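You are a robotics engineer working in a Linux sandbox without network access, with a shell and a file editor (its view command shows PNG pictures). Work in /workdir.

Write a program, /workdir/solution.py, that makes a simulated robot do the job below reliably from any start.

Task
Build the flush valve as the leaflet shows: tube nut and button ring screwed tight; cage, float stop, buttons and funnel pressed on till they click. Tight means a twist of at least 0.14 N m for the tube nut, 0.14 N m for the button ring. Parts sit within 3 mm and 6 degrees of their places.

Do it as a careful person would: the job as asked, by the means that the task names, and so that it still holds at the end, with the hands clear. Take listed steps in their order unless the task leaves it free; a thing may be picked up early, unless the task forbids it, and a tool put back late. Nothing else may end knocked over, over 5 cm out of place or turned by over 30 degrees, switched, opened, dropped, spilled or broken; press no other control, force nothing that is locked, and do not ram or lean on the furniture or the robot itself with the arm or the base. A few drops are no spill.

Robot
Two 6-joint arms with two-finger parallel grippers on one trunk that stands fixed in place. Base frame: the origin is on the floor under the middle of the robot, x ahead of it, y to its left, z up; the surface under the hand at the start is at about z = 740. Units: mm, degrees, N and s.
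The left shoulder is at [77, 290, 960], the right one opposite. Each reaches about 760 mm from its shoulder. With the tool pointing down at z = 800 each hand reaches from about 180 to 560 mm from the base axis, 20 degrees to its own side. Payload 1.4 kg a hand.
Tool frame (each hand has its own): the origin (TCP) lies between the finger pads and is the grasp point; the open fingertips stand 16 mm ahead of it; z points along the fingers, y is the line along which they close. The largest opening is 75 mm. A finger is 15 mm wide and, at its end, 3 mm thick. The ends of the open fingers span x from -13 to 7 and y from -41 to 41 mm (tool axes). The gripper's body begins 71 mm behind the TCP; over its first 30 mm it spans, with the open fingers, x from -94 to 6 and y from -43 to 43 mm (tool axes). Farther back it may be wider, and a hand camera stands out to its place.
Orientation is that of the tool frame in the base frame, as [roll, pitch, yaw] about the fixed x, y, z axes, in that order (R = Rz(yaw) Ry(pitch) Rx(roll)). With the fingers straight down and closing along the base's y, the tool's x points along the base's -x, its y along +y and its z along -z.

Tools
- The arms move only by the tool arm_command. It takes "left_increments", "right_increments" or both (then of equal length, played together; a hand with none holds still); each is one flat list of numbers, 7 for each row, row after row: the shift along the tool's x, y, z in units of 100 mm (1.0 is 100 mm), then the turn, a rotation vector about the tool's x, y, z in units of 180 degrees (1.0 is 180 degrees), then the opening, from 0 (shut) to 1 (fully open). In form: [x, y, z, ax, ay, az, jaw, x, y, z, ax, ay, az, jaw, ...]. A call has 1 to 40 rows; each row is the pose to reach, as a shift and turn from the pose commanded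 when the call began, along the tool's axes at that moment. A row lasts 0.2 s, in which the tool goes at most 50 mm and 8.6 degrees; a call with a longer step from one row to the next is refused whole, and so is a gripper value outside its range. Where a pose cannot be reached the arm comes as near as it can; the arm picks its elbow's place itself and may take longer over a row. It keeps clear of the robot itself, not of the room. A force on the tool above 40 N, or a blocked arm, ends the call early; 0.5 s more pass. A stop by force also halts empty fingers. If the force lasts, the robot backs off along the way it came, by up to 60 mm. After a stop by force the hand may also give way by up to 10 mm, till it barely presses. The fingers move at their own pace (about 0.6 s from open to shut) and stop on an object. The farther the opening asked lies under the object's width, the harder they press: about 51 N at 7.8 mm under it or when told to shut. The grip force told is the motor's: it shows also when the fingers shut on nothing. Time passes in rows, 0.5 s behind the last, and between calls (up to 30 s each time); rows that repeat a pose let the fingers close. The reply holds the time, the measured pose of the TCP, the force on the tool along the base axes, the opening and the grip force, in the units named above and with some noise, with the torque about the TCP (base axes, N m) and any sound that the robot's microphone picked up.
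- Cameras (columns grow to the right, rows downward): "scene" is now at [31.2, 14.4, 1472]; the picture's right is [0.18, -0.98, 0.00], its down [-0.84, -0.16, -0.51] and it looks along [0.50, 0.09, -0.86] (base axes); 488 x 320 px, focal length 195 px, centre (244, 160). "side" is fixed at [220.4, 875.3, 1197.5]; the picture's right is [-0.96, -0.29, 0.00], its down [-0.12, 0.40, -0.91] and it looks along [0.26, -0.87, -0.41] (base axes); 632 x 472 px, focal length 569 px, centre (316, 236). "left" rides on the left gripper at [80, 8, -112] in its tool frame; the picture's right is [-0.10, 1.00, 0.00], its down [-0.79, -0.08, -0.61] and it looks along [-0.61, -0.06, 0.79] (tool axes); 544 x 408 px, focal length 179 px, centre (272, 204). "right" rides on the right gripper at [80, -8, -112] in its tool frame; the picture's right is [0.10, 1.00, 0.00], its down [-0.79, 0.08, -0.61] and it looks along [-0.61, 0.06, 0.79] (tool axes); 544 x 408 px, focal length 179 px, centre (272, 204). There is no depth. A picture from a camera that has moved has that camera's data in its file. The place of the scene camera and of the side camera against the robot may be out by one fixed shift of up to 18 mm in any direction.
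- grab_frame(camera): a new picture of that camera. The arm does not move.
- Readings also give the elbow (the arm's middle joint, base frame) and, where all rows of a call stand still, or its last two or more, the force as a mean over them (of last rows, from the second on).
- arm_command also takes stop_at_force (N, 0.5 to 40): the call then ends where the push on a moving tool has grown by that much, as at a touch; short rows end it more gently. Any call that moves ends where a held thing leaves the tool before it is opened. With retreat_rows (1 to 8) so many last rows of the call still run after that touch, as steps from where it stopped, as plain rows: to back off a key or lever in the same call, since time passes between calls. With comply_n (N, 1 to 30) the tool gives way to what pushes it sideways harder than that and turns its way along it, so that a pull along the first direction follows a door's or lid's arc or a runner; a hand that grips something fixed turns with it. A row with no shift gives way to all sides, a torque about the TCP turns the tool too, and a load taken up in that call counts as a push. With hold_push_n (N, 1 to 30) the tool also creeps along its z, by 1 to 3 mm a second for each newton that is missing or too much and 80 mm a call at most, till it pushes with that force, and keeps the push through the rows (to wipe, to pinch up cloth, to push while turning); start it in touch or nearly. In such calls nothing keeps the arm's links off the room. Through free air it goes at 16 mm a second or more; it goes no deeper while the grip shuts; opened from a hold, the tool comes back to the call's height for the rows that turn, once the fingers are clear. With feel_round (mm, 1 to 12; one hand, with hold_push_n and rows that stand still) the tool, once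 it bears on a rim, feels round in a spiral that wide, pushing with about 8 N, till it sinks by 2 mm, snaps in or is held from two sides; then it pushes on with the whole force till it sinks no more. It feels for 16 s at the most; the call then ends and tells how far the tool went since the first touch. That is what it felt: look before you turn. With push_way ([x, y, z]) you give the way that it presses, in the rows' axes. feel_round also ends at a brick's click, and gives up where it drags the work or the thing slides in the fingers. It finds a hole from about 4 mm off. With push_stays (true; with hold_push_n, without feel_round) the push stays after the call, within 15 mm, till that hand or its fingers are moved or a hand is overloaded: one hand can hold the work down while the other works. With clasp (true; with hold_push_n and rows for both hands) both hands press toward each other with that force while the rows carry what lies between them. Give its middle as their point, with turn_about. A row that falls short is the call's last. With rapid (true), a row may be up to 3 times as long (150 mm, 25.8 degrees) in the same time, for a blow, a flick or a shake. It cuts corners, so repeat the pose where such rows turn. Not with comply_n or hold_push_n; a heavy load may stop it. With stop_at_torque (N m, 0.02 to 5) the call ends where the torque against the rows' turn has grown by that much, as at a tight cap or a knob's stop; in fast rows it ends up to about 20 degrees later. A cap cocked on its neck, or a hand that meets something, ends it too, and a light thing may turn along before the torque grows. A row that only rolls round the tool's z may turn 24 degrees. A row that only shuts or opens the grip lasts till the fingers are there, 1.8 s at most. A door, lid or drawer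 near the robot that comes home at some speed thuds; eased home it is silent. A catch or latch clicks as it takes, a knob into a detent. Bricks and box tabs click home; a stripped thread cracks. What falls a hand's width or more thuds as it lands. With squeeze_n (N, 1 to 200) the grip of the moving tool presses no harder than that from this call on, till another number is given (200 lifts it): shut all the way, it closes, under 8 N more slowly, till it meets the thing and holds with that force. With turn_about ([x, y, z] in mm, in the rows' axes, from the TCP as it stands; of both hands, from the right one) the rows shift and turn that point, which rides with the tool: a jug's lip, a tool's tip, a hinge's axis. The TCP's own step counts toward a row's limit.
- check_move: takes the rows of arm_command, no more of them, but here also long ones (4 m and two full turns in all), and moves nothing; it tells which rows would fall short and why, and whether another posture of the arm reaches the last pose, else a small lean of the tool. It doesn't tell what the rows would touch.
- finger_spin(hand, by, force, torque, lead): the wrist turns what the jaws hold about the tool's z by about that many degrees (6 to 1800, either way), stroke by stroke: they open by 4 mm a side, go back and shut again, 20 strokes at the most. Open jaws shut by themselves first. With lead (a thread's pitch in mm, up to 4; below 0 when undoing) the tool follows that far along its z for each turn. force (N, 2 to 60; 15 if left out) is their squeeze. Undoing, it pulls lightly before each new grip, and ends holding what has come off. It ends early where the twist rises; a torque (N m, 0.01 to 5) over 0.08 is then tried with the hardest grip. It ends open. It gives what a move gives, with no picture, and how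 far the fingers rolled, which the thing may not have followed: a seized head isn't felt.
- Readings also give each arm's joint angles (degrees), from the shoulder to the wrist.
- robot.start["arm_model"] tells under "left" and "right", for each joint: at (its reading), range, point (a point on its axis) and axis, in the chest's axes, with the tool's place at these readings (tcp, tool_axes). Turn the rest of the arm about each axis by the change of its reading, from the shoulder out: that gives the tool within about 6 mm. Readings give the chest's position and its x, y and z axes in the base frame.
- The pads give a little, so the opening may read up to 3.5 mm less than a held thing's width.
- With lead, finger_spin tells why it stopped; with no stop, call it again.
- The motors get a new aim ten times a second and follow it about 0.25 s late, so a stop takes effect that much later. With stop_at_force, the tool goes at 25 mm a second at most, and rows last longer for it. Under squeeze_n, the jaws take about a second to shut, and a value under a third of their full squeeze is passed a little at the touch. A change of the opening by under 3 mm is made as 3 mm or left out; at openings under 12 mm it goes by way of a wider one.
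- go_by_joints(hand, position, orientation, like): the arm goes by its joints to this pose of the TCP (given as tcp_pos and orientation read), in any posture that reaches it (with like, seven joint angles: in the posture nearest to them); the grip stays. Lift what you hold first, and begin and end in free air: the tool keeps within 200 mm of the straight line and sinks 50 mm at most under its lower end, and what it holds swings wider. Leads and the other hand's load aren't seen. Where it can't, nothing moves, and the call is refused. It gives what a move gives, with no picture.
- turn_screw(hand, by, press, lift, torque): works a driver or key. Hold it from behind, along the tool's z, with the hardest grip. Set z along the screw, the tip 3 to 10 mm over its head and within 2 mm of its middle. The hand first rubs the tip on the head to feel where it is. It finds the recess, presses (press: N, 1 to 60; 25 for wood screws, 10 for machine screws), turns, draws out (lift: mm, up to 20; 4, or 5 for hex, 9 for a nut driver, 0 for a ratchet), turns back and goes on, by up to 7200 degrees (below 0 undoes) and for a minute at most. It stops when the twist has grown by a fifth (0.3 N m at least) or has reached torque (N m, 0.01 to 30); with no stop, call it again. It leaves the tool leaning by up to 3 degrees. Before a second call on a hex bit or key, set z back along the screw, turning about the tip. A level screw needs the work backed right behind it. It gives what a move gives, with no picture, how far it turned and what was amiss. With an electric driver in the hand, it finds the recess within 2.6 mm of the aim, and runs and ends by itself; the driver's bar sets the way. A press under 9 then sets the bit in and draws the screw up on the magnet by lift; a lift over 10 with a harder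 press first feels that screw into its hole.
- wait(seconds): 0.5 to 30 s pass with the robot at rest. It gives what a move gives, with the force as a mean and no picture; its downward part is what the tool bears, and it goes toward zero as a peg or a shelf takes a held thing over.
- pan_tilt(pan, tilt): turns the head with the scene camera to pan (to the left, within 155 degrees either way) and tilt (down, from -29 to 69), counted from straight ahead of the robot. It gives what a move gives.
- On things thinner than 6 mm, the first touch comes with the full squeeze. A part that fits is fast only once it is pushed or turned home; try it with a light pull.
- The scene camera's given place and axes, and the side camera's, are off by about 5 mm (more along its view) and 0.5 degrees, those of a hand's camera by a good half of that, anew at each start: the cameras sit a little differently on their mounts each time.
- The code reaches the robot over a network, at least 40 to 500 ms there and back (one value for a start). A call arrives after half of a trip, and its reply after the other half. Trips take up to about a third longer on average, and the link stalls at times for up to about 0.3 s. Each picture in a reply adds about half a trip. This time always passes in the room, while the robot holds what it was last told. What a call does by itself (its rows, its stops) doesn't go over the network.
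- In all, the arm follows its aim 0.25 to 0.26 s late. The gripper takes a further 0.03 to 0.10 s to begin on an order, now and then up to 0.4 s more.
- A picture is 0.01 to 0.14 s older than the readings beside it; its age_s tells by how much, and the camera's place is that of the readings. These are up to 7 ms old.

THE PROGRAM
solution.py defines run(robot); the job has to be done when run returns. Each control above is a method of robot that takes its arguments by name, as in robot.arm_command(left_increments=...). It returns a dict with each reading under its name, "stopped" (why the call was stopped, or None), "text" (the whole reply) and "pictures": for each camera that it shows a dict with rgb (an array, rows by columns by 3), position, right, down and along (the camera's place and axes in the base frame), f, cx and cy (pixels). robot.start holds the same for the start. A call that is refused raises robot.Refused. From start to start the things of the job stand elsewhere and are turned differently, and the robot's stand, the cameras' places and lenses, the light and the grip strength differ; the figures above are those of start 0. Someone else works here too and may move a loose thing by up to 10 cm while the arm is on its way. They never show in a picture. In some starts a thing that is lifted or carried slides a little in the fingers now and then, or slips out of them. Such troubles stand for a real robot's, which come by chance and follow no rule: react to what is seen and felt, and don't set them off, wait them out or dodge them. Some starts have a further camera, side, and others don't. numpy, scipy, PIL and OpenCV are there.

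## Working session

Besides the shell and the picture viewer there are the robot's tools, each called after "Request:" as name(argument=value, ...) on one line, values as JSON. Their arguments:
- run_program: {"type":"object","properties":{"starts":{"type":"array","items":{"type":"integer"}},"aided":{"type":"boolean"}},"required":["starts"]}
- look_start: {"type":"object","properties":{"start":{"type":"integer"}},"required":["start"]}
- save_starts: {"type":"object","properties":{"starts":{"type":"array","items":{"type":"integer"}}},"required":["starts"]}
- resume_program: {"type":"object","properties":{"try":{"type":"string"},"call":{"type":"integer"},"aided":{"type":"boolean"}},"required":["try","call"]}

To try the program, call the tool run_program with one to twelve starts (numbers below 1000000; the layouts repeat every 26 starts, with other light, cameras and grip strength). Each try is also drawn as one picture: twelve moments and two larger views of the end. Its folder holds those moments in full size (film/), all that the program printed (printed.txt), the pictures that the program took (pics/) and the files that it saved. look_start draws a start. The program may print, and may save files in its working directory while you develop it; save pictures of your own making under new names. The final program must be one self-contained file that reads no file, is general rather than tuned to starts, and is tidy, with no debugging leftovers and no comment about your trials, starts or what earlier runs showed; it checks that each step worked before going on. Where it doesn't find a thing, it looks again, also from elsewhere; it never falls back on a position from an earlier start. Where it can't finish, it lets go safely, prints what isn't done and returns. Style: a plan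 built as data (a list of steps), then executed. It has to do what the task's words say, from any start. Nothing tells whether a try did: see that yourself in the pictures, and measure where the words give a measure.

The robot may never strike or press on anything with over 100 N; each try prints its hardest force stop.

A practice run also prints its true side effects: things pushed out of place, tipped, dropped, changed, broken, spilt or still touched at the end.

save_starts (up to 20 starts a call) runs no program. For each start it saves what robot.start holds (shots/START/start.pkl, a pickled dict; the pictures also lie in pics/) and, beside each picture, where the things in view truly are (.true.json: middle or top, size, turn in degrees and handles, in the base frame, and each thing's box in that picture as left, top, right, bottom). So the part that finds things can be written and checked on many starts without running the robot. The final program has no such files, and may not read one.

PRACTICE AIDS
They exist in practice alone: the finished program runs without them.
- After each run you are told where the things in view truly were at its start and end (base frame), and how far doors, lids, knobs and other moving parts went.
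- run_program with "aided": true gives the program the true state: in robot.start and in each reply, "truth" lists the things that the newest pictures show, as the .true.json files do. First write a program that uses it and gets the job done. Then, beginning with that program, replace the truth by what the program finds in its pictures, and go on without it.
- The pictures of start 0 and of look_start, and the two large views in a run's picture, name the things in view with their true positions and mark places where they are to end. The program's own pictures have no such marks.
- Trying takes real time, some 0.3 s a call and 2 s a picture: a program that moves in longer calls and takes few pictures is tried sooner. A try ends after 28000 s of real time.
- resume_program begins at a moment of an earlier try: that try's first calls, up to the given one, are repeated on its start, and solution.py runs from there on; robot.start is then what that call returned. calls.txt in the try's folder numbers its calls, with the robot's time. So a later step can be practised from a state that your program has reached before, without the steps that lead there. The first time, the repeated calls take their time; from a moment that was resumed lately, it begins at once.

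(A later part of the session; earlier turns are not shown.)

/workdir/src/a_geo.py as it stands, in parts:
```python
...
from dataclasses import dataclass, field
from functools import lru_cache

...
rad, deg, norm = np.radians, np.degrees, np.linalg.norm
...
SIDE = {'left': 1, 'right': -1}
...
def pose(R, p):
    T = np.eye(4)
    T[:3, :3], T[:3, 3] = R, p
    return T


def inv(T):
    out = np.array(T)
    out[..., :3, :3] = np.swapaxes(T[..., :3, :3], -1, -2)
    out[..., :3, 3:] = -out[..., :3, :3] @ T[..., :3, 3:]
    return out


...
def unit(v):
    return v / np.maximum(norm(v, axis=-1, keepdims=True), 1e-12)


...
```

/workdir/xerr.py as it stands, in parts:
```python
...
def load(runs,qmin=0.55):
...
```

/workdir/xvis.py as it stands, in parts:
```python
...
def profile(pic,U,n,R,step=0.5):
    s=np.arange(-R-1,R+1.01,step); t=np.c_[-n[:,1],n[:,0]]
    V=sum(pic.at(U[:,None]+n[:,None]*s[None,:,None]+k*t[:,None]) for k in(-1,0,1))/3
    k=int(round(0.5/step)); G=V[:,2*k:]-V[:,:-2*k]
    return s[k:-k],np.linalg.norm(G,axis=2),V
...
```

View /workdir/v/a.png

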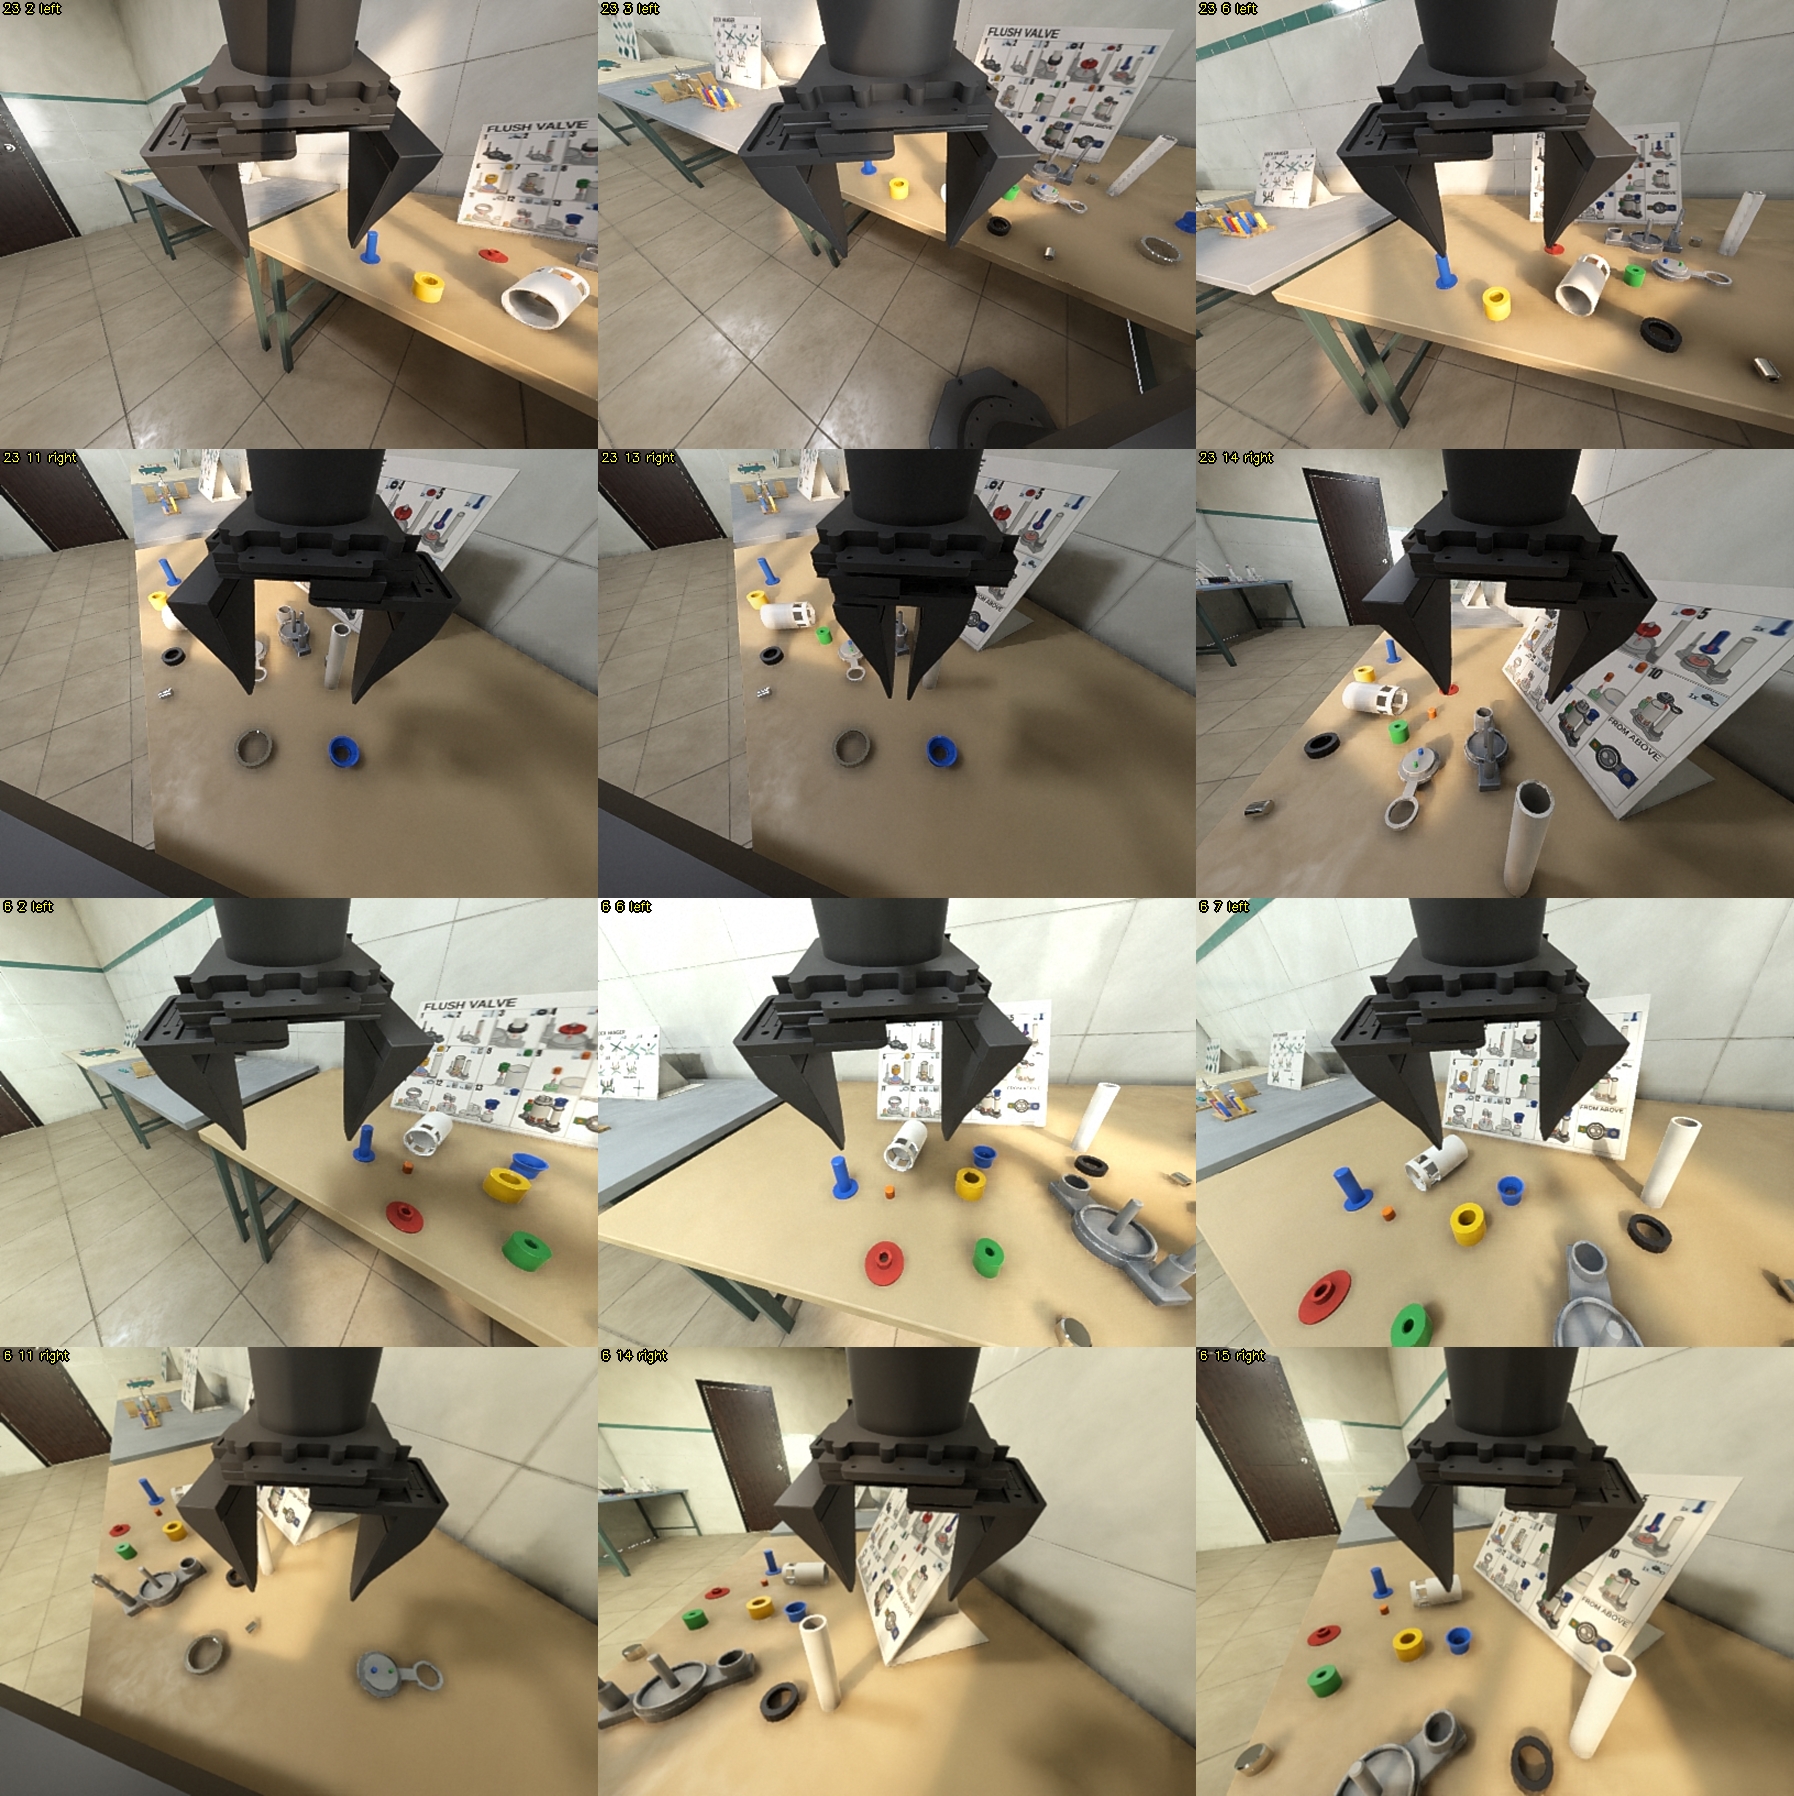

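View /workdir/v/b.png

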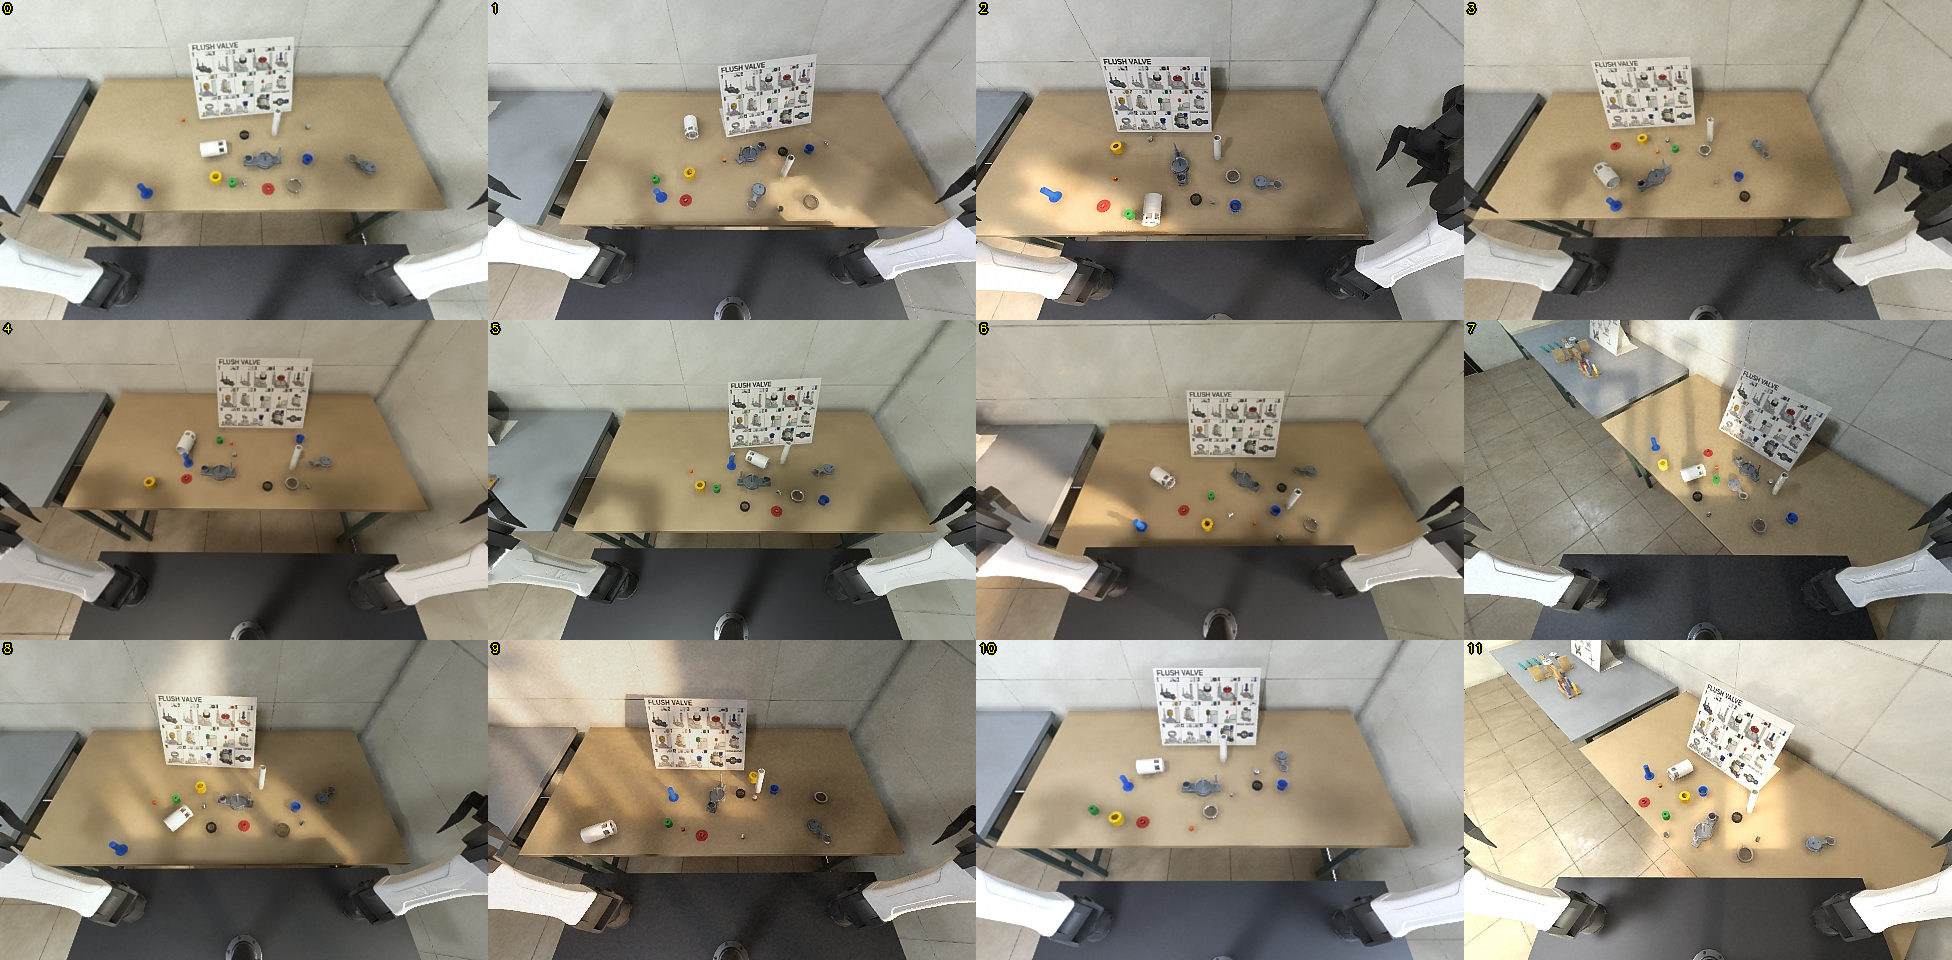

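```bash
cd /workdir/src; cat > b_solid.py <<'E'


# ---------------------------------------------------------------- solids

class Block:
    """A convex body, given by its corners."""

    def __init__(self, corners):
        self.hull = ConvexHull(np.array(corners, float))
        planes = self.hull.equations
        self.planes = planes[np.unique(planes.round(4), axis=0, return_index=True)[1]]
        self.corners = self.hull.points[self.hull.vertices]

    def distance(self, P):
        return (P @ self.planes[:, :3].T + self.planes[:, 3]).max(-1)

    def hides(self, P, D):
        a, b = P @ self.planes[:, :3].T + self.planes[:, 3], D @ self.planes[:, :3].T
        t = -a / np.where(abs(b) < 1e-9, 1e-9, b)
        return np.where(b <= -1e-9, t, 0).max(1).clip(0) < np.where(b > -1e-9, t, 1).min(1).clip(None, 1)

    def creases(self):
        """Rows of point, tangent, the normals of both faces, length and whether the crease stands out."""
        hull, rows = self.hull, []
        for i, (face, neighbours) in enumerate(zip(hull.simplices, hull.neighbors)):
            for k, j in enumerate(neighbours):
                m, n = hull.equations[i, :3], hull.equations[j, :3]
                if i < j and m @ n < 0.999:
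                    a, b = hull.points[np.delete(face, k)]
                    count = int(np.clip(norm(b - a) / 2.5, 2, 30))
                    rows += [np.r_[a + (b - a) * (t + 0.5) / count, unit(b - a), m, n, norm(b - a) / count, 1]
                             for t in range(count)]
        return np.array(rows)

    def skin(self, step):
        points = []
        for a, b, c in self.hull.points[self.hull.simplices]:
            n = int(max(norm(a - b), norm(b - c), norm(c - a)) / step * 2) + 1
            u, v = np.mgrid[:n + 1, :n + 1].reshape(2, -1, 1) / n
            points.append((a + u * (b - a) + v * (c - a))[(u + v)[:, 0] < 1.001])
        return np.vstack([self.corners, self.creases()[:, :3]] + points)


class Lathe:
    """A turned body about an upright axis through (x, y); its profile of (radius, height) runs anticlockwise."""

    def __init__(self, profile, x=0.0, y=0.0):
        self.at, self.profile = np.array([x, y, 0.0]), np.array(profile, float)
        self.side = np.roll(self.profile, -1, 0) - self.profile
        self.normal = unit(self.side[:, ::-1] * [1, -1])
        (r, z), (dr, dz) = self.profile.T, self.side.T
        self.cones = np.c_[r, z, dr, np.where(abs(dz) > 1e-3, dz, 1e-3)][(r > 0) | (r + dr > 0)]
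        self.bands = np.c_[np.maximum(r, r + dr), z, z + dz][dz > 0]
        self.corners = np.array([self.at + [a * r.max(), b * r.max(), c]
                                 for a in (-1, 1) for b in (-1, 1) for c in (z.min(), z.max())])

    def distance(self, P):
        r, z = np.hypot(P[..., 0] - self.at[0], P[..., 1] - self.at[1]), P[..., 2]
        bore, nearest = self.profile[:, 0].min() or -99, np.inf
        for radius, low, high in self.bands:
            a, b = np.maximum(r - radius, bore - r), np.maximum(z - high, low - z)
            nearest = np.minimum(nearest, np.hypot(a.clip(0), b.clip(0)) + np.maximum(a, b).clip(None, 0))
        return nearest

    def hides(self, P, D):
        r, z, dr, dz = self.cones.T
        (x, y, h), (u, v, w) = (P - self.at).T[..., None], D.T[..., None]
        r0, r1 = r + dr / dz * (h - z), dr / dz * w
        a, b = u * u + v * v - r1 * r1 + 1e-12, x * u + y * v - r0 * r1
        square = b * b - a * (x * x + y * y - r0 * r0)
        root, hit = np.sqrt(square.clip(0)), False
        for t in ((-b - root) / a, (-b + root) / a):
            along = (h - z + t * w) / dz
            hit = hit | (square > 0) & (t > 0) & (t < 1) & (along >= 0) & (along <= 1)
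        return hit.any(1)

    def circle(self, r, z, count):
        a = (np.arange(count) + 0.5) * 2 * np.pi / count
        out = np.c_[np.cos(a), np.sin(a), 0 * a]
        return self.at + r * out + [0, 0, z], out

    def creases(self):
        rows = []
        for i, (r, z) in enumerate(self.profile):
            if r > 0:
                count = int(np.clip(2.5 * r, 20, 64))
                P, out = self.circle(r, z, count)
                m, n = (out * k[0] + [0, 0, k[1]] for k in self.normal[[i - 1, i]])
                convex = self.side[i - 1] @ self.normal[i] >= 0
                rows.append(np.c_[P, np.cross([0, 0, 1], out), m, n,
                                  np.tile([2 * np.pi * r / count, convex], (count, 1))])
        return np.vstack(rows)

    def flanks(self):
        """Rows of axis x, y, radius, height, normal, hand and length for the two lines of the outline."""
        rows = []
        for start, side, normal in zip(self.profile, self.side, self.normal):
            if normal[0] > 0.5 and side[1] > 2:
                count = int(np.clip(side[1] / 2, 2, 24))
                rows += [np.r_[self.at[:2], start + side * (t + 0.5) / count, normal, sign, norm(side) / count]
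                         for t in range(count) for sign in (-1, 1)]
        return np.reshape(rows, (-1, 8))

    def skin(self, step):
        return np.vstack([self.circle(*(start + side * t), int(7 * start[0] / step) + 6)[0]
                          for start, side in zip(self.profile, self.side)
                          for t in np.linspace(0, 1, int(norm(side) / step) + 1, endpoint=False)])


class Solid:
    """Blocks and lathes that move as one, for seeing and for keeping clear."""

    def __init__(self, *pieces):
        self.pieces = pieces
        self.corners = np.vstack([p.corners for p in pieces])
        self.middle = (self.corners.min(0) + self.corners.max(0)) / 2
        self.radius = norm(self.corners - self.middle, axis=1).max()

    @cached_property
    def creases(self):
        return np.vstack([p.creases() for p in self.pieces])

    @cached_property
    def flanks(self):
        return np.vstack([np.zeros((0, 8))] + [p.flanks() for p in self.pieces if isinstance(p, Lathe)])

    @cached_property
    def skin(self):
        """Points on the surface, about 7 mm apart."""
        P = np.vstack([p.skin(7.0) for p in self.pieces])
        P = P[self.distance(P) > -1.5]
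        return P[np.sort(np.unique((P / 6).round(), axis=0, return_index=True)[1])]

    @cached_property
    def clusters(self):
        """The skin in equal groups, with a ball round each."""
        groups = [np.vstack([self.skin] + [p.corners for p in self.pieces if isinstance(p, Block)])]
        while len(groups[0]) > 30:
            ordered = [g[g[:, np.ptp(g, axis=0).argmax()].argsort()] for g in groups]
            groups = [half for g in ordered for half in (g[:(len(g) + 1) // 2], g[len(g) // 2:])]
        groups = np.array(groups)
        centres = (groups.min(1) + groups.max(1)) / 2
        return groups, centres, norm(groups - centres[:, None], axis=2).max(1)

    def distance(self, P):
        return np.min([p.distance(P) for p in self.pieces], axis=0)

    def hides(self, P, eye):
        D = eye - P
        t = np.clip(((self.middle - P) * D).sum(1) / (D * D).sum(1), 0, 1)
        hidden = norm(P + t[:, None] * D - self.middle, axis=1) < self.radius
        if hidden.any():
            P, D = P[hidden], D[hidden]
            hidden[hidden] = np.any([p.hides(P, D) for p in self.pieces], axis=0)
        return hidden

    def edges(self, eye):
        """Points, tangents, outward directions, lengths and outline flags of the edges that face the eye."""
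        E = self.creases
        view = unit(eye - E[:, :3])
        facing = np.sort([(E[:, 6:9] * view).sum(1), (E[:, 9:12] * view).sum(1)], axis=0)
        x, y, r, z, nr, nz, sign, length = self.flanks.T
        k = (r - nz / nr * (eye[2] - z)) / np.hypot(eye[0] - x, eye[1] - y).clip(1e-6)
        a = np.arctan2(eye[1] - y, eye[0] - x) + sign * np.arccos(k.clip(-1, 1))
        c, s = np.cos(a), np.sin(a)
        keep = np.r_[np.where(E[:, 13] > 0, facing[1], facing[0]) > 0.02, abs(k) < 0.98]
        return [column[keep] for column in (
            np.r_[E[:, :3], np.c_[x + r * c, y + r * s, z]],
            np.r_[E[:, 3:6], np.c_[-nz * c, -nz * s, nr]],
            np.r_[unit(E[:, 6:9] + E[:, 9:12]), np.c_[nr * c, nr * s, nz]],
            np.r_[E[:, 12], length],
            np.r_[facing[0] <= 0.02, np.ones(len(k), bool)])]


def box(x, y, z):
    return Block([(a, b, c) for a in x for b in y for c in z])


def sleeve(radius, bore, low, high, x=0.0):
    return Lathe([(bore, low), (radius, low), (radius, high), (bore, high)], x)


# ---------------------------------------------------------------- the robot's shape

FINGER = (((7, 16, 2.7), (-3, 16, 2.7), (-13, 7, 4.3), (7, 7, 4.3)),
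          ((7, 7, 4.3), (-13, 7, 4.3), (-55, -37, 20), (7, -33, 20), (-66, -47, 24), (7, -47, 24)))
CAMERA = {hand: pose(np.array([[-0.1 * s, -0.79, -0.61], [1, -0.08 * s, -0.06 * s], [0, -0.61, 0.79]]),
                     [80, 8 * s, -111.2]) for hand, s in SIDE.items()}


def finger_blocks(opening):
    return [Block([(x, s * (opening / 2 + y), z) for x, z, thick in corners for y in (0, thick)])
            for s in (-1, 1) for corners in FINGER]


@lru_cache(maxsize=64)
def gripper(hand, opening):
    s, half = SIDE[hand], opening / 2 + 24
    return Solid(*finger_blocks(opening), box((-92, 8), (-half, half), (-60, -45)),
                 box((-94, 8), (-46, 46), (-86, -58)), sleeve(30, 0, -190, -86, -44),
                 box((-140, -44), (-30, 30), (-205, -135)), box((-20, 75), (-10, 10), (-128, -112)),
                 box((70, 99), (8 * s - 13, 8 * s + 13), (-135, -105)))


ARM_LINKS = ((1, Solid(box((-42, 42), (-42, 42), (-40, 305)))),
             (2, Solid(Block([(x, y, z + h) for x, z in ((0, 60), (275, 60)) for y in (-38, 38) for h in (-38, 36)]))),
             (3, Solid(box((-34, 34), (-38, 38), (-75, 32)))))
TRUNK = Solid(box((-300, 150), (-400, 400), (700, 900)))
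E
sed -i 's/from functools import lru_cache/from functools import cached_property, lru_cache/' a_geo.py
cat > c_parts.py <<'E'


# ---------------------------------------------------------------- the parts

SOCKET_X, ROD_X = 65.0, -49.0


def knob(radius, height, bore, mouth, bevel):
    return Lathe([(0, 12), (bore, 12), (bore, mouth - bore), (mouth, 0), (radius, 0), (radius, height - bevel),
                  (radius - bevel, height), (0, height)])


SHAPES = {
    'foot': Solid(sleeve(36, 0, 0, 12), sleeve(32, 29, 12, 20), sleeve(4, 0, 12, 68),
                  sleeve(16, 13.5, 12, 30, SOCKET_X),
                  Lathe([(0, 12), (7, 12), (7, 52), (3.5, 52), (3.5, 100), (0, 100)], ROD_X),
                  box((-63, -20), (-14, 14), (0, 12)), box((20, 86), (-19, 19), (0, 12))),
    'tube': Solid(sleeve(13, 10.5, 0, 134)),
    'nut': Solid(sleeve(20.3, 14, 0, 15)),
    'seal': Solid(Lathe([(4.5, 0), (23.5, 0), (23.5, 4), (8, 4), (8, 14), (4.5, 14)])),
    'piston': Solid(Lathe([(0, 0), (21.5, 0), (21.5, 3), (10, 3), (10, 68), (0, 68)])),
    'ring float': Solid(sleeve(21.5, 11, 0, 30)),
    'cage': Solid(sleeve(28.4, 26, 0, 100)),
    'side float': Solid(sleeve(14.5, 4.5, 0, 28)),
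    'float stop': Solid(knob(7.7, 17, 3.6, 5, 1.5)),
    'cover': Solid(Lathe([(0, 0), (25, 0), (25, 7), (29, 7), (29, 13), (22.5, 13), (22.5, 21), (0, 21)]),
                   sleeve(17, 14, 7, 12, SOCKET_X), sleeve(3.5, 0, 21, 31, -8), sleeve(2.5, 0, 21, 31, 12),
                   box((25, 50), (-7, 7), (7, 11.7))),
    'button ring': Solid(sleeve(27.4, 23, 0, 15)),
    'large button': Solid(knob(10.3, 19, 3.6, 5, 1.5)),
    'small button': Solid(knob(7.5, 19, 2.6, 4, 1.5)),
    'funnel': Solid(Lathe([(13.3, 0), (16.2, 0), (16.2, 12), (20.5, 26), (18.5, 26), (13.3, 12)])),
}
COLOUR = {'foot': 'grey', 'tube': 'white', 'nut': 'black', 'seal': 'red', 'piston': 'blue', 'ring float': 'yellow',
          'cage': 'white', 'side float': 'green', 'float stop': 'orange', 'cover': 'grey', 'button ring': 'chrome',
          'large button': 'chrome', 'small button': 'chrome', 'funnel': 'blue'}
E
cd /workdir; cat > t3.py <<'E'
exec(open('src/a_geo.py').read())
import pickle
for h in SIDE:
    L=[]
    for s in range(40):
        r=pickle.load(open(f'shots/{s}/start.pkl','rb')); p=r['pictures'][h]
        T=pose(Rotation.from_euler('xyz',r[h+'_orientation'],degrees=True).as_matrix(),r[h+'_tcp_pos'])
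        C=pose(np.array([p['right'],p['down'],p['along']]).T,p['position']); L.append(inv(T)@C)
    M=np.mean(L,0); print(M.round(4),Rotation.from_matrix(M[:3,:3]).as_euler('ZYX',degrees=True),Rotation.from_matrix(M[:3,:3]).as_euler('ZYZ',degrees=True))
p=pickle.load(open('runs/009_start5/shots.pkl','rb'))[0]
C=pose(np.array([p['right'],p['down'],p['along']]).T,p['position']); print(p['f'],p['position'])
def bp(u,v,z):
    d=C[:3,:3]@[(u-244)/p['f'],(v-160)/p['f'],1]; return (C[:3,3]+d*(z-C[2,3])/d[2]).round()
print([bp(u-976,v-640,740) for u,v in((998,847),(1414,845),(1068,710),(1352,710))])
for z in(860,880,900):print([bp(u-976,v-640,z) for u,v in((1075,881),(1375,881),(1080,922))])
print([bp(u-976,v-640,z) for u,v,z in((1162,746,740),(1256,745,740),(1153,668,1005),(1260,668,1005))])
E
python3 t3.py
```

```text
[[-9.750000e-02 -7.869000e-01 -6.093000e-01  7.990860e+01]
 [ 9.952000e-01 -7.700000e-02 -5.980000e-02  7.924400e+00]
 [ 1.000000e-04 -6.122000e-01  7.907000e-01 -1.114554e+02]
 [ 0.000000e+00  0.000000e+00  0.000000e+00  1.000000e+00]] [ 9.55954642e+01 -6.35490496e-03 -3.77486205e+01] [-174.39632794   37.74862092  -90.01038047]
[[ 9.750000e-02 -7.870000e-01 -6.092000e-01  8.004650e+01]
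 [ 9.952000e-01  7.710000e-02  5.970000e-02 -7.866200e+00]
 [ 0.000000e+00 -6.121000e-01  7.908000e-01 -1.107815e+02]
 [ 0.000000e+00  0.000000e+00  0.000000e+00  1.000000e+00]] [ 8.44023397e+01 -7.90940785e-04 -3.77436911e+01] [174.40336142  37.74369115 -90.00129211]
227.5 [3.4300e+01 1.0000e-01 1.4736e+03]
[array([304., 748., 740.]), array([ 313., -656.,  740.]), array([1026.,  768.,  740.]), array([1028., -664.,  740.])]
[array([168., 377., 860.]), array([ 169., -403.,  860.]), array([ 74., 334., 860.])]
[array([164., 365., 880.]), array([ 165., -390.,  880.]), array([ 73., 323., 880.])]
[array([159., 353., 900.]), array([ 160., -377.,  900.]), array([ 71., 312., 900.])]
[array([775., 260., 740.]), array([ 782., -160.,  740.]), array([ 918.,  256., 1005.]), array([ 918., -151., 1005.])]
```

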